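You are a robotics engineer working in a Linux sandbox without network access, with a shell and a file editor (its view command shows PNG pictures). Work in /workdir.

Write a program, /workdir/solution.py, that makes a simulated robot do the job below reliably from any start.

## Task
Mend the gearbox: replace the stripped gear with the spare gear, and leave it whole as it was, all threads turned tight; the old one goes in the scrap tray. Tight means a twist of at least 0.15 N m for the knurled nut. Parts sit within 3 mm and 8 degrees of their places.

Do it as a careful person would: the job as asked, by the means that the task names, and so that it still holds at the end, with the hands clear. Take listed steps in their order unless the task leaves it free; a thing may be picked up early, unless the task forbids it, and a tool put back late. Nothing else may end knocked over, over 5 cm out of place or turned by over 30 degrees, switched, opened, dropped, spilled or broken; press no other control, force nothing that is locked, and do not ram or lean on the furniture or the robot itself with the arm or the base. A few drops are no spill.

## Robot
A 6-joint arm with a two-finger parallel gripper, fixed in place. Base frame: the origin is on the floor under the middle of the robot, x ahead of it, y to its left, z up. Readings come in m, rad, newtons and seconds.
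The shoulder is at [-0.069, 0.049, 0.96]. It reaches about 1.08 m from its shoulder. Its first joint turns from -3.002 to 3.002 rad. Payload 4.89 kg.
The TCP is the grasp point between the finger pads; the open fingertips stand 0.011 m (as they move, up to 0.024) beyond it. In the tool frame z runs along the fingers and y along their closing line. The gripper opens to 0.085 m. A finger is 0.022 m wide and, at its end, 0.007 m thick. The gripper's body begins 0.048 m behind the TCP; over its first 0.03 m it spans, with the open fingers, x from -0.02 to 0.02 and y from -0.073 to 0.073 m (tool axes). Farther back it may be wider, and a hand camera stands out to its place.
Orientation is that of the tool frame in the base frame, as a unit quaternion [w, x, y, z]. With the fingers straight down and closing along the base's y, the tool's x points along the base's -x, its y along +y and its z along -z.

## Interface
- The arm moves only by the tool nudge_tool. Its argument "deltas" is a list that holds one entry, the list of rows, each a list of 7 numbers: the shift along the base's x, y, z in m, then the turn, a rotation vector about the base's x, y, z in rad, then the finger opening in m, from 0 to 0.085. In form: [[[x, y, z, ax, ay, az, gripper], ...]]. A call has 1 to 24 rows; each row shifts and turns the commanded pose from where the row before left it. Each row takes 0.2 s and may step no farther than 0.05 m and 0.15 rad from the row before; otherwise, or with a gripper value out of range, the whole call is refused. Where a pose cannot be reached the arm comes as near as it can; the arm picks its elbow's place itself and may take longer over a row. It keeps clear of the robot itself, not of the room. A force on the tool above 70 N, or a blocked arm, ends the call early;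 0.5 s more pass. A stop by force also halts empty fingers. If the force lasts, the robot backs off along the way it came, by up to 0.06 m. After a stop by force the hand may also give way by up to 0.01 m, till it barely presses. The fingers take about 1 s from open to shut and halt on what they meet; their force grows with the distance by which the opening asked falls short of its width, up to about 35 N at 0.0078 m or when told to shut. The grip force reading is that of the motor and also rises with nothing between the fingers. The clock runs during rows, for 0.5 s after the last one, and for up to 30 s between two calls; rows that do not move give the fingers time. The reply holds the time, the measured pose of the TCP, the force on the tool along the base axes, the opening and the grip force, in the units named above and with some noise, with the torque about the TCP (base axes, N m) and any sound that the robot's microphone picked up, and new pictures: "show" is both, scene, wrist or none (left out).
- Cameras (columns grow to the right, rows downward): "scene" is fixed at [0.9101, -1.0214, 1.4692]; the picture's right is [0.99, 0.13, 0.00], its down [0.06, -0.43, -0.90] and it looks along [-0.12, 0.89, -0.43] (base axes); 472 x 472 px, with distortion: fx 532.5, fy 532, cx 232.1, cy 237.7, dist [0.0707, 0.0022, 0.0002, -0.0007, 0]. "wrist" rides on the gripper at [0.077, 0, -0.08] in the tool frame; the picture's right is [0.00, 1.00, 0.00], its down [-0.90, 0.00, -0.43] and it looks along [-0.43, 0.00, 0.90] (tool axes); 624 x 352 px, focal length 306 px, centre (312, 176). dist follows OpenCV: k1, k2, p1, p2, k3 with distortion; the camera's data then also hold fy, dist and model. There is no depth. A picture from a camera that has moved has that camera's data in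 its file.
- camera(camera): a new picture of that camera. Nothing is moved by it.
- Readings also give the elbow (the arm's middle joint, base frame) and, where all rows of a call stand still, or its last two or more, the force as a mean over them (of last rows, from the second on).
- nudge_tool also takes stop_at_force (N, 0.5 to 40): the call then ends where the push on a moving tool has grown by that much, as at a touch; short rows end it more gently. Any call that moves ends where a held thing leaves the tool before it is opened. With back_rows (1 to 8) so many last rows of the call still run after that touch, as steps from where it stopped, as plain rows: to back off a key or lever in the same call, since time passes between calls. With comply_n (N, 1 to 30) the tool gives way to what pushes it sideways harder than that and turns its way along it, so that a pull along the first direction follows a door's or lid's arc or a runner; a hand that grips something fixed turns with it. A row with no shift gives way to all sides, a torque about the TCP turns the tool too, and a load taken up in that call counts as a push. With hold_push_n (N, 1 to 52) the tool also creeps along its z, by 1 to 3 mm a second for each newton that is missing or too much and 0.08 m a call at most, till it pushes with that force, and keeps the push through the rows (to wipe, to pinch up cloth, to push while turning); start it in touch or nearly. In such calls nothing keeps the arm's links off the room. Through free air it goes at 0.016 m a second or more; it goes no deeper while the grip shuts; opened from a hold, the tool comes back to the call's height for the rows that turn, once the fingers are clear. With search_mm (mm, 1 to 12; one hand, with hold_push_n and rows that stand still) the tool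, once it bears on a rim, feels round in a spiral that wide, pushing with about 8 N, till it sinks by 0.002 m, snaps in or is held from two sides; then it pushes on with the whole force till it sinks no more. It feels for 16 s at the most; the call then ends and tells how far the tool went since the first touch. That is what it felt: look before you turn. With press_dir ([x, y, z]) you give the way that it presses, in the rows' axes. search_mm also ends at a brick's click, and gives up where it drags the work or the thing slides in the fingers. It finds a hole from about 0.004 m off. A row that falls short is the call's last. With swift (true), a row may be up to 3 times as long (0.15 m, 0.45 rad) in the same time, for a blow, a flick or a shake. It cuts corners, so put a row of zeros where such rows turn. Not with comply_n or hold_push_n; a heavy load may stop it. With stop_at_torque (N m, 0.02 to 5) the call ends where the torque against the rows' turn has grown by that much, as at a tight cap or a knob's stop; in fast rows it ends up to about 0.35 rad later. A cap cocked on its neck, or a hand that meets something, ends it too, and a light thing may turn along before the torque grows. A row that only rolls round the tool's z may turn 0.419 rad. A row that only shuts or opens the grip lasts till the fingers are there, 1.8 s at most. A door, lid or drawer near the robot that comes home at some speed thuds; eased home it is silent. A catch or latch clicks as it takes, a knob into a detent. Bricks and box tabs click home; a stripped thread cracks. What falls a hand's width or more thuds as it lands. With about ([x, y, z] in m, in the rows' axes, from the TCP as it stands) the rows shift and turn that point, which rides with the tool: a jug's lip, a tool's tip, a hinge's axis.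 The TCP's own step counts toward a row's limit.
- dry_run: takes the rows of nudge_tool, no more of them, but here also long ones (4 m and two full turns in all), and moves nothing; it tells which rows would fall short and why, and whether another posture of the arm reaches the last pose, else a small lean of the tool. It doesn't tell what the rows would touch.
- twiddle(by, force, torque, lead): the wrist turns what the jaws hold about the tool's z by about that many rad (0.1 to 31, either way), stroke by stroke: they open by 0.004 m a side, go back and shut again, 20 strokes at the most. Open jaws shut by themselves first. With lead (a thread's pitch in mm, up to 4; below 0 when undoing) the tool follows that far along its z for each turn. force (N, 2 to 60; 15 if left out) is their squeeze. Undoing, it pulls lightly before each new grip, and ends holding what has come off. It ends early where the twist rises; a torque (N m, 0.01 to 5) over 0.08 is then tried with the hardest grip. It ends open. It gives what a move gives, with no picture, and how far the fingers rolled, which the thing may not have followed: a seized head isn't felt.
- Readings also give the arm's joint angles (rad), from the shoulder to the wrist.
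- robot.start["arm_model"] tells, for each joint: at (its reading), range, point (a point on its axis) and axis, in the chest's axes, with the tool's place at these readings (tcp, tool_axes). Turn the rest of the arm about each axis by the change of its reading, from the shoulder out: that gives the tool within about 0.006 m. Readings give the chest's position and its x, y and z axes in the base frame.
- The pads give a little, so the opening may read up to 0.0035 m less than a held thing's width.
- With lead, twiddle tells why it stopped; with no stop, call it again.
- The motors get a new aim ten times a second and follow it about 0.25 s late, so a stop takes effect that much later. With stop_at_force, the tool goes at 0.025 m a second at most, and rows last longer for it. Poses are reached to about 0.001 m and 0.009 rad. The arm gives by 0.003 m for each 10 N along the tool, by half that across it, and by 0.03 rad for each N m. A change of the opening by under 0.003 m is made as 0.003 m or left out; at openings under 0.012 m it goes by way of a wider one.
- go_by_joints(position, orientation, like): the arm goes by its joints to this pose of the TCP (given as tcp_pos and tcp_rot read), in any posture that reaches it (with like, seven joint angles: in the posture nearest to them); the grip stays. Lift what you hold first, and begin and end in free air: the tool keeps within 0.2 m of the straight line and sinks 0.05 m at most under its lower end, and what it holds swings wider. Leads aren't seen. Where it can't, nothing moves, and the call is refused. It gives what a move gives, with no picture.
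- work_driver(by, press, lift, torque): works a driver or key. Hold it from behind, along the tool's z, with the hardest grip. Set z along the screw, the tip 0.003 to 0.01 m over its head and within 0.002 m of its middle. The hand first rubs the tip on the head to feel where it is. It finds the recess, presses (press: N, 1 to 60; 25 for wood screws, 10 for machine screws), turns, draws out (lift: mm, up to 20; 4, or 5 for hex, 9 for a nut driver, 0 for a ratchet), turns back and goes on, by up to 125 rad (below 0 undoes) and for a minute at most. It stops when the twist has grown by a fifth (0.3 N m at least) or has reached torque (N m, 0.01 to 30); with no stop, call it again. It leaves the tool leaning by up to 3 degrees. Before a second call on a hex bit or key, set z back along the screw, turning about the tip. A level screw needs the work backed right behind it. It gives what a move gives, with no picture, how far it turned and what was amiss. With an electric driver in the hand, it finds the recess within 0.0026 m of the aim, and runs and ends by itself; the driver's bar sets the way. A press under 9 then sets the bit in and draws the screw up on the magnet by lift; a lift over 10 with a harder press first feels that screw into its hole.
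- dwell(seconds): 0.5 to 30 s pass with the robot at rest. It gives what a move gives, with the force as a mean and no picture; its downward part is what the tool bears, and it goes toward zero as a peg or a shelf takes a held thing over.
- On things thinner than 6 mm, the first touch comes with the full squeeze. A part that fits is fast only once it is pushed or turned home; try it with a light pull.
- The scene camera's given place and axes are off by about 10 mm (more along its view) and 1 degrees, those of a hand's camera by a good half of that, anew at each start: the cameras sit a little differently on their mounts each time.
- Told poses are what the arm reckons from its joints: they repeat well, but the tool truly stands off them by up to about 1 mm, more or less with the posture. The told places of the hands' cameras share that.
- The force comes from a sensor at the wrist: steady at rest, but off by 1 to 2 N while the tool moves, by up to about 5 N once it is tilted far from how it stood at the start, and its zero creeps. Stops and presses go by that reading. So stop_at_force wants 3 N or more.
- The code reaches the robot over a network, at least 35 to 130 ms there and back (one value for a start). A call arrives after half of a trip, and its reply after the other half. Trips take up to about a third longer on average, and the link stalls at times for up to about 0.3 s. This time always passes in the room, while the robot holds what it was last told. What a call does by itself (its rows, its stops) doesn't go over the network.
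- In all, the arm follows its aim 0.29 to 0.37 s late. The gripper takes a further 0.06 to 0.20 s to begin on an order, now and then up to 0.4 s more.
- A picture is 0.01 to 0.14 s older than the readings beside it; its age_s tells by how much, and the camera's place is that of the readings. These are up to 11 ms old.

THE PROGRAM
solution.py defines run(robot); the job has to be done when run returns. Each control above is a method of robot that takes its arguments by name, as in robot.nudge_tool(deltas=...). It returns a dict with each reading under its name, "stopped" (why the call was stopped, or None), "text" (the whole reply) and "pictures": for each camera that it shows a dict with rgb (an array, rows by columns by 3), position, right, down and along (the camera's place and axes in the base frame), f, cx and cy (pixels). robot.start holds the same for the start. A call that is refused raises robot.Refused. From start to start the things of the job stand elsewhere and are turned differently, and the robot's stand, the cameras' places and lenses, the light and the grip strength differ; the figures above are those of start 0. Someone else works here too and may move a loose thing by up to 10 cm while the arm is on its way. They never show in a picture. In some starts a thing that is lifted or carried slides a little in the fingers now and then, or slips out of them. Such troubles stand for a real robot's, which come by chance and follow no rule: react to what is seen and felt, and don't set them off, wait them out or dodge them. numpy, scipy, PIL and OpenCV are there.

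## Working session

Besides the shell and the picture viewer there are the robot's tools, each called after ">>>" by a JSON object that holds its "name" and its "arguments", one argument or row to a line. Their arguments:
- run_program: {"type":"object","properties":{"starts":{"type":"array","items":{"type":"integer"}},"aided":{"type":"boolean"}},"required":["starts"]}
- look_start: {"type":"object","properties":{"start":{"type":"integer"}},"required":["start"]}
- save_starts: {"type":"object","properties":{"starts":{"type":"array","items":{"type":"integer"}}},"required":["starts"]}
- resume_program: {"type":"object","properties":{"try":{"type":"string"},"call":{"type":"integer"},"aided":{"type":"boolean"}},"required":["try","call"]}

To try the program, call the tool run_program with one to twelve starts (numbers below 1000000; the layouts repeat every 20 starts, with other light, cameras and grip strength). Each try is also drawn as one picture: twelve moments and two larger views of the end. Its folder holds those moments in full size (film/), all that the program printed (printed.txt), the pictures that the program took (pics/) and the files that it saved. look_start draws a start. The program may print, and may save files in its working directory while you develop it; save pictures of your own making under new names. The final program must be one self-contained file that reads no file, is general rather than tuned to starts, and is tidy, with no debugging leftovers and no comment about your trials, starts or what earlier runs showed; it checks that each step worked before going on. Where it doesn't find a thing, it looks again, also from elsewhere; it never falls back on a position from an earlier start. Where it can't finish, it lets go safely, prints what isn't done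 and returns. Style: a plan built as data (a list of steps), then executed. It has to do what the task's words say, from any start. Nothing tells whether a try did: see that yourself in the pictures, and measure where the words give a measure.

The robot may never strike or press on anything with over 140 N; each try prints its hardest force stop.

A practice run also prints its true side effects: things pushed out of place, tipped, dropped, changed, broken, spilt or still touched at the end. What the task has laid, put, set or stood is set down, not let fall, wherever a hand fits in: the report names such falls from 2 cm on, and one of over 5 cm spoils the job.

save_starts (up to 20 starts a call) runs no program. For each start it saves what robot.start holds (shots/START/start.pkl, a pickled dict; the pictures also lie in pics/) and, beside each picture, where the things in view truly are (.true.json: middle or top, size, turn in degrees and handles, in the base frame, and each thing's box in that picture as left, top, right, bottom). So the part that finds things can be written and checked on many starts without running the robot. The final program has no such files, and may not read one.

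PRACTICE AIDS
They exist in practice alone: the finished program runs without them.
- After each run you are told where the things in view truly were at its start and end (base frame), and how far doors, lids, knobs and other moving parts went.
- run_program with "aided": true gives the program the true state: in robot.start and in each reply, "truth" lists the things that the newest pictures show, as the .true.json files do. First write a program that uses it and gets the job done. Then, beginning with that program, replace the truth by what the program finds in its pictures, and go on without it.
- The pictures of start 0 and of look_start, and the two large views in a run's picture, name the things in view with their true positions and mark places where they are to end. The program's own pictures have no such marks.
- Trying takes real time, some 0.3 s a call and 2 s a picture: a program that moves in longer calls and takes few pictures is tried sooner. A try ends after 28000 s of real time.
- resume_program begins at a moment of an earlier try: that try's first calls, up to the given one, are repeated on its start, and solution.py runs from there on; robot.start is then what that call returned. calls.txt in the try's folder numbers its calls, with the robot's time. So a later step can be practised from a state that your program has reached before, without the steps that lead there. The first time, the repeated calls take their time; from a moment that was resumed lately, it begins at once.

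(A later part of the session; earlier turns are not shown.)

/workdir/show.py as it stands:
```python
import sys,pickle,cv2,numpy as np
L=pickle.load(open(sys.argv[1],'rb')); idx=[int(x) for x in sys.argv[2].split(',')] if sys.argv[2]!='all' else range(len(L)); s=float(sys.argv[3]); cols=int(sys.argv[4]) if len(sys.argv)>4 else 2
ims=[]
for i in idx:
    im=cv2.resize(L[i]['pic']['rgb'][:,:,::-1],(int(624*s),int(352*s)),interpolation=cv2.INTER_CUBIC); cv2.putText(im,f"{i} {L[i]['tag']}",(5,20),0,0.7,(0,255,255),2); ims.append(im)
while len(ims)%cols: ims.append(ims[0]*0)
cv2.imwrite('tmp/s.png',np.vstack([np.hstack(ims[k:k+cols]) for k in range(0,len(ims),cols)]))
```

```bash
cd /workdir && awk '/STEP screw the first nut tight/,0' runs/015_start40/dev.txt | cut -c1-200 | head -n 190
```

```text
[447.0] STEP screw the first nut tight
[450.0]     travel<travel<look_from<sight_thing [632.0, 467.7, 873.7] q7 -0.197 w 0.0604 gf 0.0 F [0.2, 0.0, 0.2] Tz -0.01 
[451.0]     picture<look<look_from<sight_thing [632.0, 467.5, 873.8] q7 -0.195 w 0.0604 gf 0.2 F [-0.1, 0.1, 0.3] Tz 0.0 
[451.0] LOOK 33 look_from<sight_thing<pick_up<take 
[451.0]   locate brass 1 reach 0.020 0.42(0.82) -> ([599.4, 504.9, 750.9], -53.95, 'off', [-0.4, -0.8, 1.0], 'tilt', 0.0) 0.0s
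[452.6]     travel<travel<pick_up<take [599.2, 505.4, 873.8] q7 -0.131 w 0.0604 gf 0.0 F [1.1, -0.5, -0.4] Tz 0.0 
[456.0]     feel<pick_up<take<screw_on [599.7, 504.3, 810.8] q7 -0.133 w 0.0604 gf 0.0 F [-0.7, 0.2, -0.1] Tz 0.0 
[457.0]     picture<look<pick_up<take [599.7, 504.3, 810.8] q7 -0.133 w 0.0604 gf 0.0 F [-0.9, 0.1, 0.1] Tz 0.01 
[457.0] LOOK 34 pick_up<take<screw_on 
[457.0]       TRUE soldering iron (0.929, 0.773, 0.786) 45.0 1 
[457.0]   locate brass 1 reach 0.012 0.47(0.83) -> ([599.5, 505.3, 750.7], -53.95, 'off', [0.1, 0.4, -0.2], 'tilt', 0.0) 0.0s
[457.0]   triangulate [599.5, 505.2, 750.7] 0.82
[458.8]     feel<reach_round<pick_up<take [599.3, 505.3, 806.4] q7 -0.127 w 0.0376 gf 0.0 F [0.0, 1.0, -0.1] Tz 0.02 
[461.0]     feel<reach_round<pick_up<take [599.5, 505.5, 776.2] q7 -0.129 w 0.0376 gf 0.1 F [0.3, 0.6, 0.3] Tz 0.02 
[462.4]     open<shut<lift<pick_up [599.5, 505.6, 775.7] q7 -0.129 w 0.0228 gf 37.8 F [0.0, 0.8, 0.4] Tz 0.02 
[463.5]     feel<lift<pick_up<take [599.4, 505.2, 780.8] q7 -0.129 w 0.0228 gf 37.5 F [0.4, 1.0, -0.8] Tz -0.01 
[467.3]     travel<travel<look_from<sight_gearbox [742.0, 418.1, 875.1] q7 -0.044 w 0.0228 gf 37.4 F [-0.5, 0.2, -1.3] Tz 0.01 
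[468.3]     picture<look<look_from<sight_gearbox [742.1, 418.1, 875.3] q7 -0.044 w 0.0228 gf 37.8 F [-0.3, 0.8, -1.0] Tz 0.0 
[468.3]   locate brass 1 reach 0.006 0.33(0.75) -> ([742.0, 417.4, 850.3], -69.73, 'off', [0.2, -0.6, 0.0], 'tilt', 0.0) 0.0s
[468.3] LOOK 35 look_from<sight_gearbox<slide_on<screw_on grip [-0.4, -0.0, -25.0] -> [-0.4, -0.6, -25.0] yaw -1.642 tilt 0.004
[468.3]       TRUE knurled nut (0.743, 0.418, 0.857) 162.0 0 in hand [0.7, -0.5, -18.3]
[468.3]   locate blue 13 reach 0.012 0.49(0.80) -> ([731.2, 441.5, 749.9], -65.57, 'off', [0.3, 0.0, 0.0], 'tilt', 0.0) 0.1s
[469.8]     travel<travel<look_from<sight_gearbox [758.5, 381.8, 875.3] q7 -0.093 w 0.0228 gf 37.8 F [-0.2, 0.6, -0.9] Tz -0.01 
[470.8]     picture<look<look_from<sight_gearbox [758.3, 382.1, 875.2] q7 -0.091 w 0.0228 gf 38.1 F [-0.2, 0.9, -1.0] Tz -0.02 
[470.8]   locate brass 1 reach 0.006 0.35(0.74) -> ([760.3, 382.4, 850.3], -69.71, 'off', [2.0, 1.1, 0.0], 'tilt', 0.01) 0.0s
[470.8] LOOK 36 look_from<sight_gearbox<slide_on<screw_on grip [-0.4, -0.6, -25.0] -> [1.8, -0.4, -25.0] yaw -1.642 tilt 0.004
[470.8]       TRUE knurled nut (0.759, 0.382, 0.859) 160.0 0 in hand [0.6, -0.3, -16.2]
[470.8]   locate blue 13 reach 0.012 0.45(0.75) -> ([731.7, 441.6, 749.9], -65.58, 'off', [0.5, 0.1, 0.0], 'tilt', 0.0) 0.1s
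[472.4]     feel<slide_on<screw_on [756.9, 380.8, 860.7] q7 -0.096 w 0.0228 gf 37.9 F [0.2, 0.2, -0.2] Tz 0.0 
[473.6]     settle<slide_on<screw_on [757.0, 381.1, 855.5] q7 -0.094 w 0.0228 gf 37.9 F [-0.2, 0.1, -0.4] Tz 0.0 
[475.9]     feel<slide_on<screw_on [757.4, 380.6, 847.5] q7 -0.096 w 0.0228 gf 37.7 F [0.3, 0.0, -0.3] Tz 0.0 stopped in row 9: the force on the tool changed by as much as was aske
[477.3]     open<screw_on [757.2, 381.7, 847.5] q7 -0.091 w 0.0336 gf 0.1 F [-0.1, 0.2, -0.4] Tz 0.01 
[479.6]     roll_by<stroke<run_down<screw_on [757.2, 381.5, 847.5] q7 -2.803 w 0.0336 gf 0.0 F [0.3, 1.3, -0.4] Tz 0.0 
[480.6]     settle<stroke<run_down<screw_on [758.3, 381.7, 849.6] q7 -2.806 w 0.0336 gf 0.0 F [0.3, 0.6, -0.9] Tz 0.01 
[481.6]     settle<stroke<run_down<screw_on [759.1, 381.1, 849.8] q7 -2.808 w 0.0336 gf 0.1 F [0.2, 0.4, -1.4] Tz 0.0 
[482.6]     settle<stroke<run_down<screw_on [759.5, 381.4, 848.7] q7 -2.808 w 0.0336 gf 0.0 F [0.4, 0.5, -0.8] Tz 0.01 
[483.6]     settle<stroke<run_down<screw_on [758.1, 382.0, 849.8] q7 -2.806 w 0.0336 gf 0.1 F [0.0, 1.2, -0.6] Tz 0.01 
[484.5]     settle<stroke<run_down<screw_on [758.2, 380.9, 849.7] q7 -2.808 w 0.0336 gf 0.0 F [0.3, 0.7, -0.4] Tz 0.0 
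[486.1]     open<shut<stroke<run_down [758.3, 380.9, 849.8] q7 -2.81 w 0.0232 gf 37.7 F [0.1, 1.0, 0.2] Tz -0.02 
[489.6]     roll_by<stroke<run_down<screw_on [758.5, 381.4, 848.7] q7 2.798 w 0.0228 gf 37.5 F [-1.4, 0.5, -0.1] Tz 0.03 
[491.0]     open<stroke<run_down<screw_on [758.6, 381.4, 848.7] q7 2.8 w 0.0336 gf 0.1 F [-0.2, 0.2, -0.6] Tz 0.01 
[494.6]     roll_by<stroke<run_down<screw_on [758.6, 381.4, 848.8] q7 -2.8 w 0.0336 gf 0.1 F [0.2, -0.4, -0.7] Tz -0.01 
[496.0]     open<shut<stroke<run_down [758.6, 381.1, 848.8] q7 -2.801 w 0.0232 gf 37.6 F [0.3, -1.7, -0.8] Tz 0.02 
[499.6]     roll_by<stroke<run_down<screw_on [758.4, 381.3, 847.8] q7 2.8 w 0.0232 gf 38.0 F [-0.7, 0.1, -0.6] Tz 0.02 
[501.0]     open<stroke<run_down<screw_on [758.5, 381.3, 847.8] q7 2.801 w 0.034 gf 0.1 F [-0.2, 0.9, -0.7] Tz 0.0 
[504.6]     roll_by<stroke<run_down<screw_on [758.6, 381.4, 848.0] q7 -2.805 w 0.034 gf 0.1 F [-0.4, 0.6, -0.5] Tz 0.01 
[506.0]     open<shut<stroke<run_down [758.6, 381.1, 847.9] q7 -2.798 w 0.0236 gf 37.4 F [-0.2, -1.2, -0.5] Tz -0.01 
[509.6]     roll_by<stroke<run_down<screw_on [758.4, 381.5, 847.2] q7 2.798 w 0.0236 gf 37.5 F [0.3, 0.9, -0.9] Tz 0.02 
[510.8]     open<stroke<run_down<screw_on [758.5, 381.5, 847.2] q7 2.8 w 0.0332 gf 0.2 F [0.2, 0.9, -0.7] Tz 0.01 
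[514.4]     roll_by<stroke<run_down<screw_on [758.3, 381.5, 847.4] q7 -2.803 w 0.0332 gf 0.2 F [-0.2, 0.5, -0.4] Tz 0.01 
[515.8]     open<shut<stroke<run_down [758.3, 381.3, 847.5] q7 -2.803 w 0.0232 gf 37.8 F [-0.5, -1.0, -0.6] Tz -0.02 
[519.4]     roll_by<stroke<run_down<screw_on [758.2, 381.3, 846.5] q7 2.803 w 0.0232 gf 38.3 F [-0.2, 0.5, -0.2] Tz 0.03 
[520.8]     open<stroke<run_down<screw_on [758.2, 381.3, 846.6] q7 2.803 w 0.0336 gf 0.1 F [0.3, 0.6, -0.6] Tz 0.01 
[524.4]     roll_by<stroke<run_down<screw_on [758.5, 381.5, 846.6] q7 -2.801 w 0.0336 gf 0.1 F [-0.3, 0.2, -0.7] Tz 0.02 
[525.8]     open<shut<stroke<run_down [758.6, 381.3, 846.7] q7 -2.803 w 0.0232 gf 37.9 F [-0.5, -0.5, -0.4] Tz 0.05 
[529.4]     roll_by<stroke<run_down<screw_on [758.6, 381.4, 845.8] q7 2.8 w 0.0232 gf 37.7 F [0.7, -0.7, -0.7] Tz 0.04 
[530.8]     open<stroke<run_down<screw_on [758.6, 381.4, 845.8] q7 2.8 w 0.0336 gf 0.0 F [0.6, 0.3, -0.7] Tz 0.01 
[534.4]     roll_by<stroke<run_down<screw_on [758.5, 381.3, 845.8] q7 -2.805 w 0.0336 gf 0.0 F [0.3, 0.1, -1.4] Tz -0.01 
[536.0]     open<shut<stroke<run_down [758.5, 381.0, 845.9] q7 -2.805 w 0.0236 gf 37.9 F [-0.2, -1.2, -1.1] Tz -0.02 
[540.8]     roll_by<stroke<run_down<screw_on [758.4, 381.1, 844.6] q7 2.805 w 0.0236 gf 38.0 F [-0.1, 0.4, -0.7] Tz 0.03 
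[542.2]     open<stroke<run_down<screw_on [758.4, 381.1, 844.6] q7 2.805 w 0.0332 gf 0.0 F [-0.5, 0.4, -0.7] Tz 0.01 
[545.9]     roll_by<stroke<run_down<screw_on [758.8, 381.2, 844.5] q7 -2.801 w 0.0332 gf 0.0 F [0.3, 1.1, -0.8] Tz 0.01 
[547.3]     open<shut<stroke<run_down [758.8, 380.9, 844.6] q7 -2.801 w 0.0232 gf 37.8 F [0.9, 0.1, -0.2] Tz 0.01 
[550.5]     roll_by<stroke<run_down<screw_on [758.3, 381.4, 844.1] q7 1.712 w 0.0228 gf 38.0 F [-0.1, 0.9, -0.3] Tz -0.11 stopped in row 14: the torque grew by the amount asked; the commanded 
[551.7]     open<stroke<run_down<screw_on [758.3, 381.4, 844.1] q7 1.686 w 0.0336 gf 0.0 F [1.1, 0.8, -0.2] Tz 0.0 
[553.9]     roll_by<tighten<screw_on [758.4, 381.4, 844.3] q7 -0.998 w 0.0336 gf 0.1 F [-0.4, 0.6, -1.2] Tz -0.01 
[555.2]     open<shut<tighten<screw_on [758.5, 381.4, 844.5] q7 -0.998 w 0.0232 gf 37.7 F [0.2, 0.4, -1.0] Tz -0.01 
[556.2]     roll_by<tighten<screw_on [758.6, 381.4, 844.4] q7 -0.942 w 0.0228 gf 37.9 F [0.6, 0.1, -0.5] Tz 0.1 
[557.2]     roll_by<tighten<screw_on [758.6, 381.4, 844.3] q7 -0.892 w 0.0228 gf 38.3 F [-0.3, 0.8, -1.1] Tz 0.15 
[558.2]     roll_by<tighten<screw_on [758.6, 381.3, 844.3] q7 -0.826 w 0.0228 gf 38.4 F [0.3, 0.0, -0.4] Tz 0.22 
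[559.6]     open<let_go<screw_on [758.6, 381.3, 844.3] q7 -0.824 w 0.0376 gf 0.0 F [0.3, 0.6, -0.4] Tz 0.0 
[561.1]     travel<travel<let_go<screw_on [758.4, 381.2, 873.1] q7 -0.824 w 0.0376 gf 0.1 F [0.3, 0.5, -0.6] Tz -0.01 
[562.5]     roll_by<screw_on [758.5, 381.3, 873.2] q7 0.005 w 0.0376 gf 0.0 F [-0.2, 0.1, -0.7] Tz 0.0 
[563.6]     travel<travel<look_from<sight_gearbox [758.7, 381.3, 873.5] q7 -0.103 w 0.0376 gf 0.0 F [-0.8, 0.3, -0.3] Tz 0.0 
[564.6]     picture<look<look_from<sight_gearbox [758.6, 381.3, 873.4] q7 -0.103 w 0.0376 gf 0.0 F [-0.9, 0.3, -0.4] Tz -0.01 
[564.6] LOOK 37 look_from<sight_gearbox<screw_on 
[564.6]       TRUE gearbox (0.732, 0.441, 0.789) -66.0 0 
[564.6]       TRUE spare gear (0.731, 0.441, 0.799) 32.0 0 
[564.6]       TRUE gearbox bridge (0.731, 0.442, 0.815) -66.0 0 
[564.6]       TRUE knurled nut (0.759, 0.381, 0.826) 141.0 0 in hand [0.3, -0.5, -47.4]
[564.6]   locate blue 14 reach 0.012 0.47(0.78) -> ([731.3, 441.4, 749.9], -65.81, 'off', [-0.1, -0.1, 0.0], 'tilt', 0.0) 0.1s
[564.6]   locate brass 1 reach 0.004 0.44(0.78) -> ([758.4, 381.1, 818.9], -65.81, 'off', [0.0, -0.2, 0.0], 'tilt', 0.0) 0.0s
[564.6] STEP screw the second nut tight
[567.0]     travel<travel<look_from<sight_thing [579.8, 523.0, 873.5] q7 -0.188 w 0.0608 gf 0.0 F [0.0, 0.4, -1.0] Tz 0.0 
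[568.0]     picture<look<look_from<sight_thing [579.5, 523.0, 873.2] q7 -0.187 w 0.0608 gf 0.0 F [0.2, 0.2, -1.2] Tz 0.0 
[568.0] LOOK 38 look_from<sight_thing<pick_up<take 
[568.0]   locate brass 1 reach 0.020 0.40(0.81) -> ([543.8, 557.2, 750.5], 148.8, 'off', [0.0, -0.5, 0.6], 'tilt', 0.0) 0.0s
[569.4]     travel<travel<pick_up<take [544.2, 557.0, 873.9] q7 -0.126 w 0.0608 gf 0.1 F [0.7, 0.3, -0.2] Tz 0.0 
[572.8]     feel<pick_up<take<screw_on [544.0, 557.3, 811.1] q7 -0.127 w 0.0608 gf 0.1 F [-0.8, 0.5, 0.2] Tz 0.01 
[573.8]     picture<look<pick_up<take [543.9, 557.2, 811.0] q7 -0.127 w 0.0608 gf 0.0 F [-0.7, 0.6, 0.3] Tz 0.01 
[573.8] LOOK 39 pick_up<take<screw_on 
[573.8]   locate brass 1 reach 0.012 0.48(0.87) -> ([543.7, 557.3, 750.4], 148.8, 'off', [-0.1, 0.1, -0.1], 'tilt', 0.0) 0.0s
[573.8]   triangulate [543.8, 557.4, 750.2] 0.83
[575.1]     feel<reach_round<pick_up<take [544.0, 557.1, 805.2] q7 -0.126 w 0.0376 gf 0.1 F [-0.3, 0.7, 0.6] Tz 0.01 
[577.1]     feel<reach_round<pick_up<take [543.6, 557.6, 775.3] q7 -0.12 w 0.0376 gf 0.0 F [0.1, 0.6, -0.3] Tz 0.03 
[578.7]     open<shut<lift<pick_up [543.6, 557.6, 775.5] q7 -0.12 w 0.0228 gf 37.8 F [0.1, 0.5, 0.0] Tz 0.03 
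[579.9]     feel<lift<pick_up<take [543.3, 557.4, 780.7] q7 -0.12 w 0.0228 gf 37.8 F [-0.4, 0.3, -1.4] Tz 0.01 
[583.4]     travel<travel<look_from<sight_gearbox [688.3, 538.5, 875.0] q7 0.126 w 0.0228 gf 37.7 F [0.0, 0.1, -2.0] Tz 0.0 
[584.4]     picture<look<look_from<sight_gearbox [687.6, 538.7, 875.1] q7 0.127 w 0.0228 gf 38.4 F [0.0, 0.0, -1.9] Tz -0.01 
[584.4]   locate brass 1 reach 0.006 0.36(0.74) -> ([688.6, 538.7, 849.8], 127.39, 'off', [0.8, -0.0, 0.0], 'tilt', 0.01) 0.0s
[584.4] LOOK 40 look_from<sight_gearbox<slide_on<screw_on grip [-0.1, -0.0, -25.3] -> [0.6, -0.3, -25.3] yaw 1.802 tilt 0.003
[584.4]       TRUE knurled nut (0.688, 0.539, 0.857) 132.0 1 in hand [0.3, 0.1, -18.1]
[584.4]   locate blue 14 reach 0.012 0.47(0.78) -> ([731.3, 441.4, 749.9], -65.8, 'off', [-0.1, -0.0, 0.0], 'tilt', 0.0) 0.1s
[585.9]     travel<travel<look_from<sight_gearbox [703.6, 501.9, 875.4] q7 0.073 w 0.0228 gf 38.0 F [-0.4, 0.9, -0.5] Tz 0.0 
[586.9]     picture<look<look_from<sight_gearbox [703.6, 502.0, 875.3] q7 0.073 w 0.0228 gf 37.4 F [0.0, 0.8, -0.8] Tz 0.01 
[586.9]   locate brass 1 reach 0.006 0.35(0.77) -> ([704.0, 501.8, 850.0], 127.39, 'off', [-0.2, -0.3, 0.0], 'tilt', 0.01) 0.0s
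[586.9] LOOK 41 look_from<sight_gearbox<slide_on<screw_on grip [0.6, -0.3, -25.3] -> [0.4, -0.5, -25.3] yaw 1.802 tilt 0.003
[586.9]       TRUE knurled nut (0.704, 0.502, 0.857) 132.0 1 in hand [0.4, -0.3, -18.3]
[586.9]   locate blue 14 reach 0.012 0.46(0.77) -> ([731.3, 441.0, 749.9], -65.84, 'off', [0.1, -0.4, 0.0], 'tilt', 0.0) 0.1s
[588.5]     feel<slide_on<screw_on [704.2, 500.9, 861.6] q7 0.075 w 0.0228 gf 38.0 F [-0.3, 1.0, -0.5] Tz 0.02 
[589.6]     settle<slide_on<screw_on [703.1, 501.9, 856.0] q7 0.077 w 0.0228 gf 37.5 F [0.2, -0.1, -0.5] Tz 0.02 
[590.6]     settle<slide_on<screw_on [703.2, 501.7, 855.9] q7 0.075 w 0.0228 gf 38.2 F [0.3, 0.6, -0.5] Tz 0.03 
[591.6]     settle<slide_on<screw_on [704.7, 500.8, 855.7] q7 0.072 w 0.0228 gf 37.2 F [0.4, 0.7, -0.2] Tz 0.01 
[592.6]     settle<slide_on<screw_on [703.1, 501.7, 855.6] q7 0.077 w 0.0228 gf 38.3 F [0.1, 0.5, -0.8] Tz 0.0 
[593.6]     settle<slide_on<screw_on [704.3, 501.9, 855.5] q7 0.077 w 0.0228 gf 37.7 F [0.2, 0.6, -0.5] Tz 0.01 
[596.1]     feel<slide_on<screw_on [704.0, 501.9, 849.2] q7 0.077 w 0.0228 gf 37.9 F [0.5, 0.8, 0.5] Tz 0.03 stopped in row 8: the force on the tool changed by as much as was aske
[597.3]     open<screw_on [704.0, 501.9, 849.2] q7 0.077 w 0.0336 gf 0.0 F [0.4, 0.3, -0.1] Tz 0.02 
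[599.6]     roll_by<stroke<run_down<screw_on [703.9, 501.9, 849.2] q7 -2.8 w 0.0336 gf 0.0 F [0.3, 0.7, -1.0] Tz 0.01 
[600.6]     settle<stroke<run_down<screw_on [704.0, 501.8, 849.2] q7 -2.801 w 0.0336 gf 0.0 F [0.3, 0.8, -1.4] Tz 0.02 
[601.6]     settle<stroke<run_down<screw_on [704.3, 500.8, 849.4] q7 -2.805 w 0.0336 gf 0.1 F [-0.2, 0.6, -0.8] Tz 0.01 
[602.6]     settle<stroke<run_down<screw_on [704.8, 501.6, 849.1] q7 -2.801 w 0.0336 gf 0.0 F [-0.1, 1.0, -0.1] Tz 0.0 
[603.6]     settle<stroke<run_down<screw_on [704.8, 501.5, 849.3] q7 -2.801 w 0.0336 gf 0.1 F [-0.1, 0.6, -0.2] Tz 0.0 
[604.6]     settle<stroke<run_down<screw_on [703.9, 501.3, 850.0] q7 -2.805 w 0.0336 gf 0.0 F [-0.3, 0.1, -0.9] Tz -0.01 
[606.0]     open<shut<stroke<run_down [703.8, 501.7, 849.9] q7 -2.805 w 0.0236 gf 37.9 F [-0.2, 2.4, -0.5] Tz 0.0 
[609.5]     roll_by<stroke<run_down<screw_on [703.2, 500.8, 848.8] q7 2.806 w 0.0236 gf 37.8 F [-2.6, -2.1, 0.1] Tz 0.03 
[611.3]     open<stroke<run_down<screw_on [703.2, 500.7, 848.8] q7 2.812 w 0.0332 gf 0.0 F [-0.4, 1.3, -0.5] Tz 0.01 
[614.9]     roll_by<stroke<run_down<screw_on [703.7, 501.1, 849.2] q7 -2.806 w 0.0332 gf 0.2 F [-0.1, 0.1, -0.1] Tz -0.01 
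[615.9]     settle<stroke<run_down<screw_on [704.4, 501.3, 848.2] q7 -2.805 w 0.0332 gf 0.1 F [0.0, 0.4, 0.2] Tz 0.01 
[617.3]     open<shut<stroke<run_down [704.3, 501.4, 848.5] q7 -2.805 w 0.0232 gf 38.0 F [0.1, 0.5, 0.5] Tz -0.01 
[620.9]     roll_by<stroke<run_down<screw_on [704.6, 502.5, 847.9] q7 2.8 w 0.0228 gf 38.3 F [0.6, 3.0, -0.7] Tz 0.02 
[622.3]     open<stroke<run_down<screw_on [703.8, 501.3, 847.9] q7 2.801 w 0.0336 gf 0.0 F [0.6, 0.8, -0.2] Tz -0.01 
[625.8]     roll_by<stroke<run_down<screw_on [704.1, 501.5, 847.7] q7 -2.805 w 0.0336 gf 0.0 F [0.9, 0.1, -0.7] Tz -0.01 
[627.2]     open<shut<stroke<run_down [703.9, 501.6, 847.8] q7 -2.806 w 0.0232 gf 38.1 F [-0.1, 2.0, -0.6] Tz 0.01 
[630.8]     roll_by<stroke<run_down<screw_on [704.0, 501.8, 847.0] q7 2.803 w 0.0232 gf 37.5 F [0.0, 0.4, -1.2] Tz 0.0 
[632.2]     open<stroke<run_down<screw_on [704.0, 501.8, 847.0] q7 2.803 w 0.0336 gf 0.0 F [0.2, 0.5, -0.9] Tz -0.02 
[635.8]     roll_by<stroke<run_down<screw_on [704.3, 501.8, 847.5] q7 -2.798 w 0.0336 gf 0.0 F [-0.2, 1.0, -0.7] Tz -0.01 
[637.4]     open<shut<stroke<run_down [704.3, 501.8, 847.4] q7 -2.798 w 0.0236 gf 37.9 F [-0.5, 0.8, -0.5] Tz -0.01 
[640.9]     roll_by<stroke<run_down<screw_on [704.2, 502.0, 846.4] q7 2.798 w 0.0236 gf 37.2 F [-0.1, 0.2, -0.1] Tz 0.04 
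[642.3]     open<stroke<run_down<screw_on [704.2, 502.0, 846.4] q7 2.8 w 0.0332 gf 0.0 F [-0.1, 0.3, -0.1] Tz 0.01 
[646.0]     roll_by<stroke<run_down<screw_on [704.2, 502.1, 846.4] q7 -2.8 w 0.0332 gf 0.1 F [0.3, 0.3, -0.4] Tz 0.0 
[647.0]     settle<stroke<run_down<screw_on [704.6, 501.1, 846.5] q7 -2.803 w 0.0332 gf 0.0 F [-0.1, 0.5, -0.6] Tz 0.0 
[648.4]     open<shut<stroke<run_down [704.2, 501.9, 846.5] q7 -2.803 w 0.0232 gf 37.5 F [-0.3, 3.3, 0.0] Tz 0.01 
[652.0]     roll_by<stroke<run_down<screw_on [704.3, 502.0, 845.6] q7 2.801 w 0.0232 gf 38.1 F [-0.7, 3.3, 0.7] Tz 0.0 
[653.4]     open<stroke<run_down<screw_on [704.7, 501.0, 845.7] q7 2.803 w 0.034 gf 0.2 F [-0.3, 0.4, 0.6] Tz -0.02 
[656.9]     roll_by<stroke<run_down<screw_on [704.6, 500.9, 846.1] q7 -2.798 w 0.034 gf 0.1 F [-0.1, 1.0, 0.1] Tz 0.0 
[657.9]     settle<stroke<run_down<screw_on [704.2, 501.9, 846.1] q7 -2.796 w 0.034 gf 0.0 F [-0.2, 0.5, 0.3] Tz -0.01 
[658.9]     settle<stroke<run_down<screw_on [704.5, 500.9, 846.4] q7 -2.805 w 0.034 gf 0.2 F [0.4, 1.1, -0.9] Tz -0.02 
[659.9]     settle<stroke<run_down<screw_on [704.0, 501.9, 845.1] q7 -2.794 w 0.034 gf 0.1 F [0.2, 0.4, -1.3] Tz 0.0 
[660.9]     settle<stroke<run_down<screw_on [704.5, 500.7, 846.1] q7 -2.803 w 0.034 gf 0.2 F [0.0, 0.3, -0.9] Tz 0.0 
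[661.9]     settle<stroke<run_down<screw_on [704.2, 502.0, 846.1] q7 -2.791 w 0.034 gf 0.0 F [0.2, 1.0, -0.3] Tz -0.02 
[663.4]     open<shut<stroke<run_down [704.1, 501.9, 846.0] q7 -2.793 w 0.0228 gf 38.1 F [-0.3, 0.7, -0.2] Tz -0.02 
[667.4]     roll_by<stroke<run_down<screw_on [704.4, 501.8, 845.2] q7 2.796 w 0.0228 gf 37.4 F [0.2, 1.0, -0.2] Tz 0.02 
[668.6]     open<stroke<run_down<screw_on [704.4, 501.8, 845.2] q7 2.798 w 0.0336 gf 0.1 F [-0.2, 1.6, -0.3] Tz -0.01 
[672.3]     roll_by<stroke<run_down<screw_on [704.3, 501.8, 844.9] q7 -2.8 w 0.0336 gf 0.0 F [0.2, 0.9, -0.1] Tz -0.02 
[673.7]     open<shut<stroke<run_down [704.3, 501.9, 845.1] q7 -2.8 w 0.0236 gf 37.6 F [0.0, 0.8, 0.6] Tz 0.0 
[676.8]     roll_by<stroke<run_down<screw_on [704.0, 501.9, 844.1] q7 1.613 w 0.0232 gf 37.1 F [0.5, -0.4, -0.5] Tz -0.04 stopped in row 13: the torque grew by the amount asked; the commanded 
[678.2]     open<stroke<run_down<screw_on [704.0, 501.9, 844.1] q7 1.545 w 0.034 gf 0.0 F [-0.8, 0.0, -0.2] Tz 0.0 
[680.4]     roll_by<tighten<screw_on [704.0, 501.7, 844.0] q7 -1.0 w 0.034 gf 0.1 F [-0.8, 0.9, -0.9] Tz 0.01 
[681.8]     open<shut<tighten<screw_on [704.0, 501.8, 844.1] q7 -1.002 w 0.0228 gf 37.0 F [-0.5, 1.2, -0.8] Tz 0.01 
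[682.9]     roll_by<tighten<screw_on [704.0, 501.8, 844.1] q7 -0.944 w 0.0228 gf 37.6 F [0.1, 1.7, -0.6] Tz 0.11 
[683.9]     roll_by<tighten<screw_on [704.0, 501.8, 844.1] q7 -0.883 w 0.0228 gf 37.7 F [-0.2, 1.2, -0.8] Tz 0.11 
[684.8]     roll_by<tighten<screw_on [704.0, 501.8, 844.1] q7 -0.826 w 0.0228 gf 37.7 F [-0.2, 1.2, 0.1] Tz 0.12 
[685.8]     roll_by<tighten<screw_on [704.0, 501.8, 844.1] q7 -0.766 w 0.0228 gf 37.7 F [0.1, 1.3, -0.1] Tz 0.14 
[686.8]     roll_by<tighten<screw_on [704.0, 501.8, 844.1] q7 -0.707 w 0.0228 gf 37.3 F [0.0, 0.4, -0.6] Tz 0.15 
[687.8]     roll_by<tighten<screw_on [704.0, 501.8, 844.1] q7 -0.648 w 0.0228 gf 37.8 F [-0.2, 0.8, -0.8] Tz 0.18 
[688.8]     roll_by<tighten<screw_on [704.0, 501.8, 844.1] q7 -0.588 w 0.0228 gf 37.8 F [1.1, 1.0, -0.5] Tz 0.21 
[689.8]     roll_by<tighten<screw_on [704.0, 501.8, 844.0] q7 -0.529 w 0.0228 gf 37.5 F [-0.3, 0.5, 0.1] Tz 0.28 
[691.1]     open<let_go<screw_on [704.0, 501.8, 844.0] q7 -0.518 w 0.0376 gf 0.1 F [-0.6, 0.6, 0.1] Tz 0.03 
[692.7]     travel<travel<let_go<screw_on [704.0, 501.9, 874.0] q7 -0.518 w 0.0376 gf 0.0 F [0.1, 0.2, -0.5] Tz -0.02 
[693.9]     roll_by<screw_on [704.0, 501.9, 873.9] q7 0.002 w 0.0376 gf 0.0 F [0.2, 0.7, -0.6] Tz -0.02 
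[695.0]     travel<travel<look_from<sight_gearbox [704.7, 500.9, 873.3] q7 0.07 w 0.0376 gf 0.1 F [-0.5, 0.5, -1.1] Tz -0.03 
[696.0]     picture<look<look_from<sight_gearbox [704.6, 500.9, 873.4] q7 0.07 w 0.0376 gf 0.1 F [-0.1, 0.2, -1.4] Tz -0.02 
[696.0] LOOK 42 look_from<sight_gearbox<screw_on 
[696.0]       TRUE gearbox (0.731, 0.442, 0.789) -66.0 0 
[696.0]       TRUE black gear (0.72, 0.466, 0.798) -66.0 0 
[696.0]       TRUE metal gear (0.742, 0.417, 0.798) -66.0 0 
[696.0]       TRUE knurled nut (0.704, 0.502, 0.826) 106.0 0 in hand [0.1, 1.1, -47.4]
[696.0]       TRUE knurled nut (0.758, 0.381, 0.826) 141.0 0 
[696.0]   locate blue 15 reach 0.012 0.49(0.79) -> ([731.4, 441.3, 749.9], -65.93, 'off', [0.0, 0.2, 0.0], 'tilt', 0.0) 0.2s
[696.0]   locate brass 1 reach 0.004 0.43(0.82) -> ([704.5, 501.6, 818.9], -65.93, 'off', [0.1, 0.0, 0.0], 'tilt', 0.0) 0.0s
[696.0] STEP take the hand away
[698.5]     travel<travel<look_from<withdraw [648.6, 396.6, 1108.9] q7 -0.147 w 0.0852 gf 0.2 F [-0.4, 1.3, -0.4] Tz -0.03 
[699.4]     picture<look<look_from<withdraw [648.7, 396.8, 1109.6] q7 -0.147 w 0.0852 gf 0.0 F [-0.3, 0.9, -0.7] Tz -0.02 
[699.4] LOOK 43 look_from<withdraw 
```

```bash
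cd /workdir && cat runs/015_start51/printed.txt; grep -n -E "STEP|SETBACK|LOOK|locate|MOUNT|triang" runs/015_start51/dev.txt | cut -c1-200 | tail -n 60; cat t11.py; python show.py runs/015_start51/log.pkl 0,7,8,9 1.2 2
```

```text
Trying to lift off the bridge: there is no free place on the bench.
Trying to lift off the bridge: there is no free place on the bench.
Trying to lift off the bridge: there is no free place on the bench.
Trying to lift off the bridge: there is no free place on the bench.
Trying to let go: there is no free place on the bench.
Trying to let go: there is no free place on the bench.
Trying to let go: there is no free place on the bench.
Trying to let go: there is no free place on the bench.
Not done: lift off the bridge; put the stripped gear in the scrap tray; put the spare gear on the axle; put the bridge back; screw the first nut tight; screw the second nut tight; take the hand away.
times [50, 166, 284, 297, 297]
2:[0.0] STEP find the gearbox, the spare gear and the scrap tray
5:[3.0] LOOK 0 look_from<search<survey 
15:[3.0]   locate blue 15 reach 0.431 0.47(0.87) 0.08(0.43) 0.08(0.45) -> ([754.4, 495.9, 750.2], -45.73, 'off', [-105.4, 123.0, 0.2], 'tilt', 0.0) 4.5s
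18:[10.8] LOOK 1 look_from<calibrate<survey 
26:[10.8]   locate blue 15 reach 0.030 0.53(0.83) 0.14(0.49) 0.11(0.45) 0.53(0.84) 0.14(0.48) 0.10(0.42) 0.53(0.83) 0.15(0.51) 0.15(0.55) -> ([756.7, 496.0, 749.5], -45.5, 'off', [2.2, 0.1, -0.8], 'ti
29:[14.5] LOOK 2 look_from<calibrate<survey 
31:[14.5]   locate blue 15 reach 0.030 0.53(0.87) 0.08(0.41) 0.08(0.41) 0.44(0.73) 0.07(0.35) 0.07(0.34) 0.29(0.56) 0.10(0.39) 0.08(0.35) -> ([757.4, 496.1, 750.1], -45.57, 'off', [0.7, 0.1, 0.2], 'ti
34:[20.5] LOOK 3 look_from<calibrate<survey 
36:[20.5]   locate blue 15 reach 0.030 0.56(0.82) 0.08(0.36) 0.11(0.40) 0.56(0.83) 0.08(0.40) 0.08(0.33) 0.56(0.82) 0.07(0.35) 0.12(0.40) -> ([755.4, 499.3, 750.1], -45.45, 'off', [-3.2, 2.1, 0.1], 't
39:[26.3] LOOK 4 look_from<calibrate<survey 
41:[26.3]   locate blue 15 reach 0.030 0.51(0.84) 0.11(0.45) 0.10(0.46) 0.12(0.39) 0.08(0.37) 0.07(0.41) 0.13(0.39) 0.07(0.33) 0.08(0.33) -> ([756.2, 496.5, 750.5], -45.4, 'off', [0.2, -0.2, 0.4], 'ti
44:[32.6] LOOK 5 look_from<calibrate<survey 
45:[32.6]   locate blue 15 reach 0.030 0.59(0.85) 0.09(0.37) 0.09(0.38) 0.58(0.84) 0.18(0.47) 0.09(0.38) 0.58(0.84) 0.08(0.39) 0.12(0.47) -> ([756.2, 496.1, 750.9], -45.54, 'off', [0.2, -0.5, -0.4], '
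48:[38.4] LOOK 6 look_from<calibrate<survey 
49:[38.4]   locate blue 15 reach 0.030 0.56(0.87) 0.12(0.48) 0.05(0.36) 0.40(0.65) 0.09(0.40) 0.06(0.34) 0.56(0.88) 0.12(0.49) 0.07(0.33) -> ([756.1, 496.2, 750.6], -45.34, 'off', [0.1, -0.2, 0.1], 't
50:[38.4] MOUNT [2.3, -2.1, -0.6, -9.1, -5.4, -4.6] gearbox [756.0, 496.4, 750.0] -45.250190326210124
53:[43.5] LOOK 7 look_from<search<survey 
54:[43.5]   locate white 3 reach 0.431 0.39(0.86) 0.05(0.54) 0.05(0.30) 0.37(0.83) 0.06(0.57) 0.06(0.32) -> ([945.8, 413.0, 770.1], -0.0, 'off', [159.0, -103.9, 20.1], 'tilt', 0.0) 1.2s
57:[46.9] LOOK 8 look_from<search<survey 
58:[46.9]   locate red 1 reach 0.431 0.59(0.90) 0.46(0.87) 0.38(0.82) -> ([602.9, 678.5, 749.2], 46.14, 'off', [-183.9, 161.6, -0.8], 'tilt', 0.0) 0.9s
61:[50.3] LOOK 9 look_from<survey 
62:[50.3] STEP unscrew the first nut
65:[53.4] LOOK 10 look_from<sight_gearbox<take_out<take 
67:[53.4]   locate blue 15 reach 0.012 0.50(0.81) -> ([756.0, 496.4, 750.0], -45.26, 'off', [-0.0, -0.0, 0.0], 'tilt', 0.0) 0.2s
113:[165.6] LOOK 11 remove 
124:[165.6]   locate brass 1 reach 0.010 0.46(0.86) -> ([507.6, 744.5, 750.0], 177.38, 'off', [-0.5, 0.1, 0.0], 'tilt', 0.0) 0.0s
125:[165.6] STEP unscrew the second nut
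128:[169.1] LOOK 12 look_from<sight_gearbox<take_out<take 
129:[169.1]   locate blue 14 reach 0.012 0.53(0.85) -> ([756.1, 496.4, 750.0], -45.3, 'off', [0.1, 0.1, 0.0], 'tilt', 0.0) 0.2s
178:[283.5] LOOK 13 remove 
184:[283.5]   locate brass 1 reach 0.010 0.46(0.88) -> ([456.2, 804.2, 750.0], 169.2, 'off', [0.2, -0.2, 0.0], 'tilt', 0.0) 0.0s
185:[283.5] STEP lift off the bridge
188:[289.5] LOOK 14 look_from<sight_gearbox<take_out<take 
189:[289.5]   locate blue 13 reach 0.012 0.47(0.76) -> ([755.9, 496.3, 750.0], -45.23, 'off', [-0.2, -0.2, 0.0], 'tilt', 0.0) 0.2s
194:[297.1] SETBACK there is no free place on the bench
195:[297.1] SETBACK there is no free place on the bench
196:[297.1] SETBACK there is no free place on the bench
197:[297.1] SETBACK there is no free place on the bench
198:[297.1] STEP let go
199:[297.1] SETBACK there is no free place on the bench
200:[297.1] SETBACK there is no free place on the bench
201:[297.1] SETBACK there is no free place on the bench
202:[297.1] SETBACK there is no free place on the bench
exec(open('dev.py').read())
cal=pickle.load(open('tmp/cal008.pkl','rb'))
class R:
    class Refused(Exception): pass
    start=pickle.load(open('shots/0/start.pkl','rb'))
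ims=[]
for d,(p,yaw,M) in list(cal.items()):
    L=load(d[5:]); T={o['name']:o for o in L[0]['truth']}
    job=Job(R); seq=iter([0,2,3,4,5,6,7,1,1,0]); t=time.time()
    def travel(h):
        job.l=L[next(seq)]; job.arm.hand=hand_of(job.l); job.arm.width=job.l['width']
    job.travel=travel; job.arm.picture=lambda: job.l['pic']
    job.arm.reaches=lambda h: apart(h.p,(0.06,0))<0.905
    job.survey()
    print(d[-2:],round(time.time()-t,1),'box',(job.gearbox.p-at_height(T['gearbox']['centre'],0.75))*1000,round(math.degrees(wrap(job.gearbox.yaw-yaw,PI)),2),'mount',job.mount*1000,(job.mount-M)*1000,'spare',(job.things['spare gear'].pose.p-T['spare gear']['centre'])*1000,'tray',(job.things['scrap tray'].pose.p-T['scrap']['top'])*1000)
    items=[]
    for n in ('first nut','second nut','bridge'):
        th=job.things[n]; job.held=th; job.arm.hand=level(job.gearbox(th.seat)); pl,y=job.free_spot(); th.pose=level(pl,y); items.append((th.kind.shape,th.pose))
    ims.append(draw(view_of(L[0],job.mount),items,1))
sheet(ims,3)
```

View /workdir/tmp/s.png

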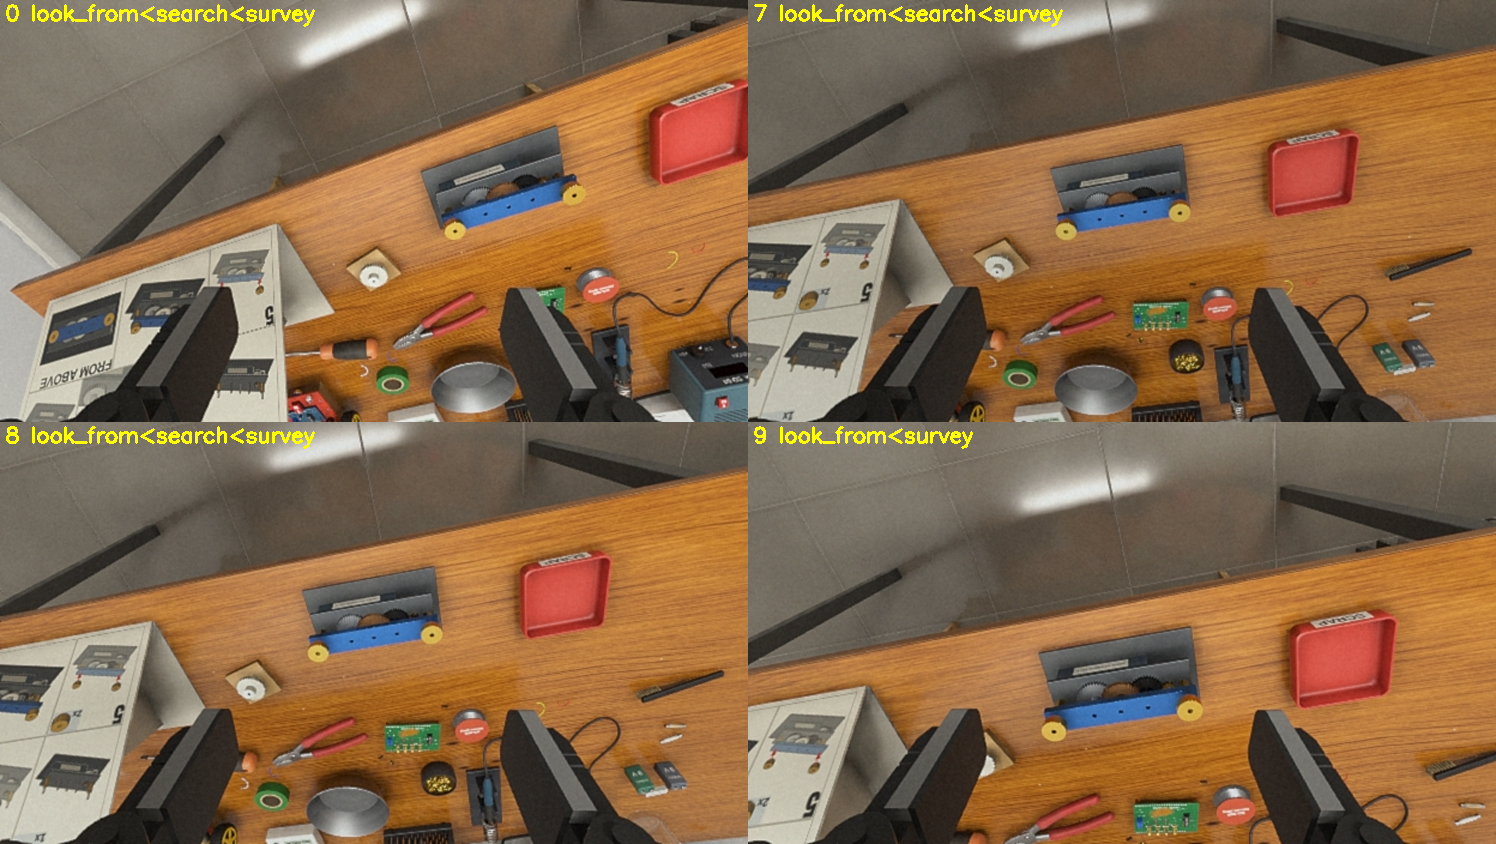

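```bash
cd /workdir && python show.py runs/015_start55/log.pkl 63,64,65,66 1.4 2; sed -n 539,546p runs/015_start55/dev.txt | cut -c1-220; grep -n -B3 -A3 "slipped" runs/015_start40/dev.txt | cut -c1-220; tail -n 22 runs/015_start55/calls.txt | cut -c1-200
```

```text
[1033.7]   locate grey 12 reach 0.012 0.00(0.59) -> None 0.1s
[1036.5]     travel<travel<look_from<search [689.2, 548.3, 968.2] q7 -0.105 w 0.0 gf 19.4 F [0.4, 0.6, -0.1] Tz -0.01 stopped in row 9: the held thing left the tool; the commanded pose is 
[1036.5] SETBACK it slipped out of the fingers
[1038.0]     open<recover [689.2, 548.3, 968.4] q7 -0.105 w 0.0347 gf 0.1 F [0.1, 0.9, 0.1] Tz -0.02 
[1039.0]     travel<travel<recover [689.2, 548.3, 968.3] q7 -0.105 w 0.0347 gf 0.0 F [0.1, 0.9, 0.1] Tz 0.0 
[1042.1]     travel<travel<look_from<sight_thing [603.5, 591.6, 872.8] q7 1.422 w 0.0601 gf 0.1 F [-0.2, 0.7, 0.2] Tz 0.01 
[1043.1]     picture<look<look_from<sight_thing [603.8, 591.4, 872.9] q7 1.422 w 0.0601 gf 0.1 F [0.1, 1.0, 0.2] Tz 0.01 
[1043.1] LOOK 64 look_from<sight_thing<pick_up<take 
101-[143.9]     open<shut<lift<take_out [758.5, 381.3, 854.6] q7 -2.592 w 0.0228 gf 37.5 F [0.8, -0.1, -0.3] Tz -0.01 
102-[144.9]     feel<lift<take_out<take [758.5, 381.2, 857.5] q7 -2.592 w 0.0228 gf 37.5 F [0.0, 0.1, -0.5] Tz 0.0 
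103-[150.2]     travel<travel<set_down<put_aside [815.6, 294.2, 875.5] q7 -0.342 w 0.0 gf 17.9 F [-0.1, 0.2, -0.1] Tz 0.01 stopped in row 19: the held thing left the tool; the commanded pose is
104:[150.2] SETBACK it slipped out of the fingers
105-[151.8]     open<recover [815.5, 294.2, 875.5] q7 -0.342 w 0.0348 gf 0.0 F [-0.1, 0.1, -0.2] Tz 0.01 
106-[152.9]     travel<travel<recover [815.5, 294.2, 875.5] q7 -0.342 w 0.0348 gf 0.0 F [-0.2, 0.5, -0.4] Tz 0.01 
107-[154.6]     travel<travel<look_from<sight_thing [736.7, 426.0, 873.6] q7 -0.073 w 0.06 gf 0.2 F [0.2, -0.4, -0.1] Tz 0.01 
442 1050.5 s dry_run
443 1052.1 s nudge_tool
444 1053.0 s nudge_tool
445 1054.6 s dry_run
446 1056.7 s nudge_tool
447 1057.7 s nudge_tool
448 1058.9 s dry_run
449 1062.3 s nudge_tool
450 1063.2 s nudge_tool
451 1065.2 s dry_run
452 1067.2 s nudge_tool
453 1068.1 s nudge_tool
454 1069.8 s dry_run
455 1073.2 s nudge_tool
456 1074.1 s nudge_tool
457 1074.3 s dry_run
458 1079.8 s nudge_tool
459 1080.8 s nudge_tool
460 1081.8 s nudge_tool
461 1084.0 s nudge_tool
462 1084.1 s dry_run
463 1085.1 s nudge_tool
```

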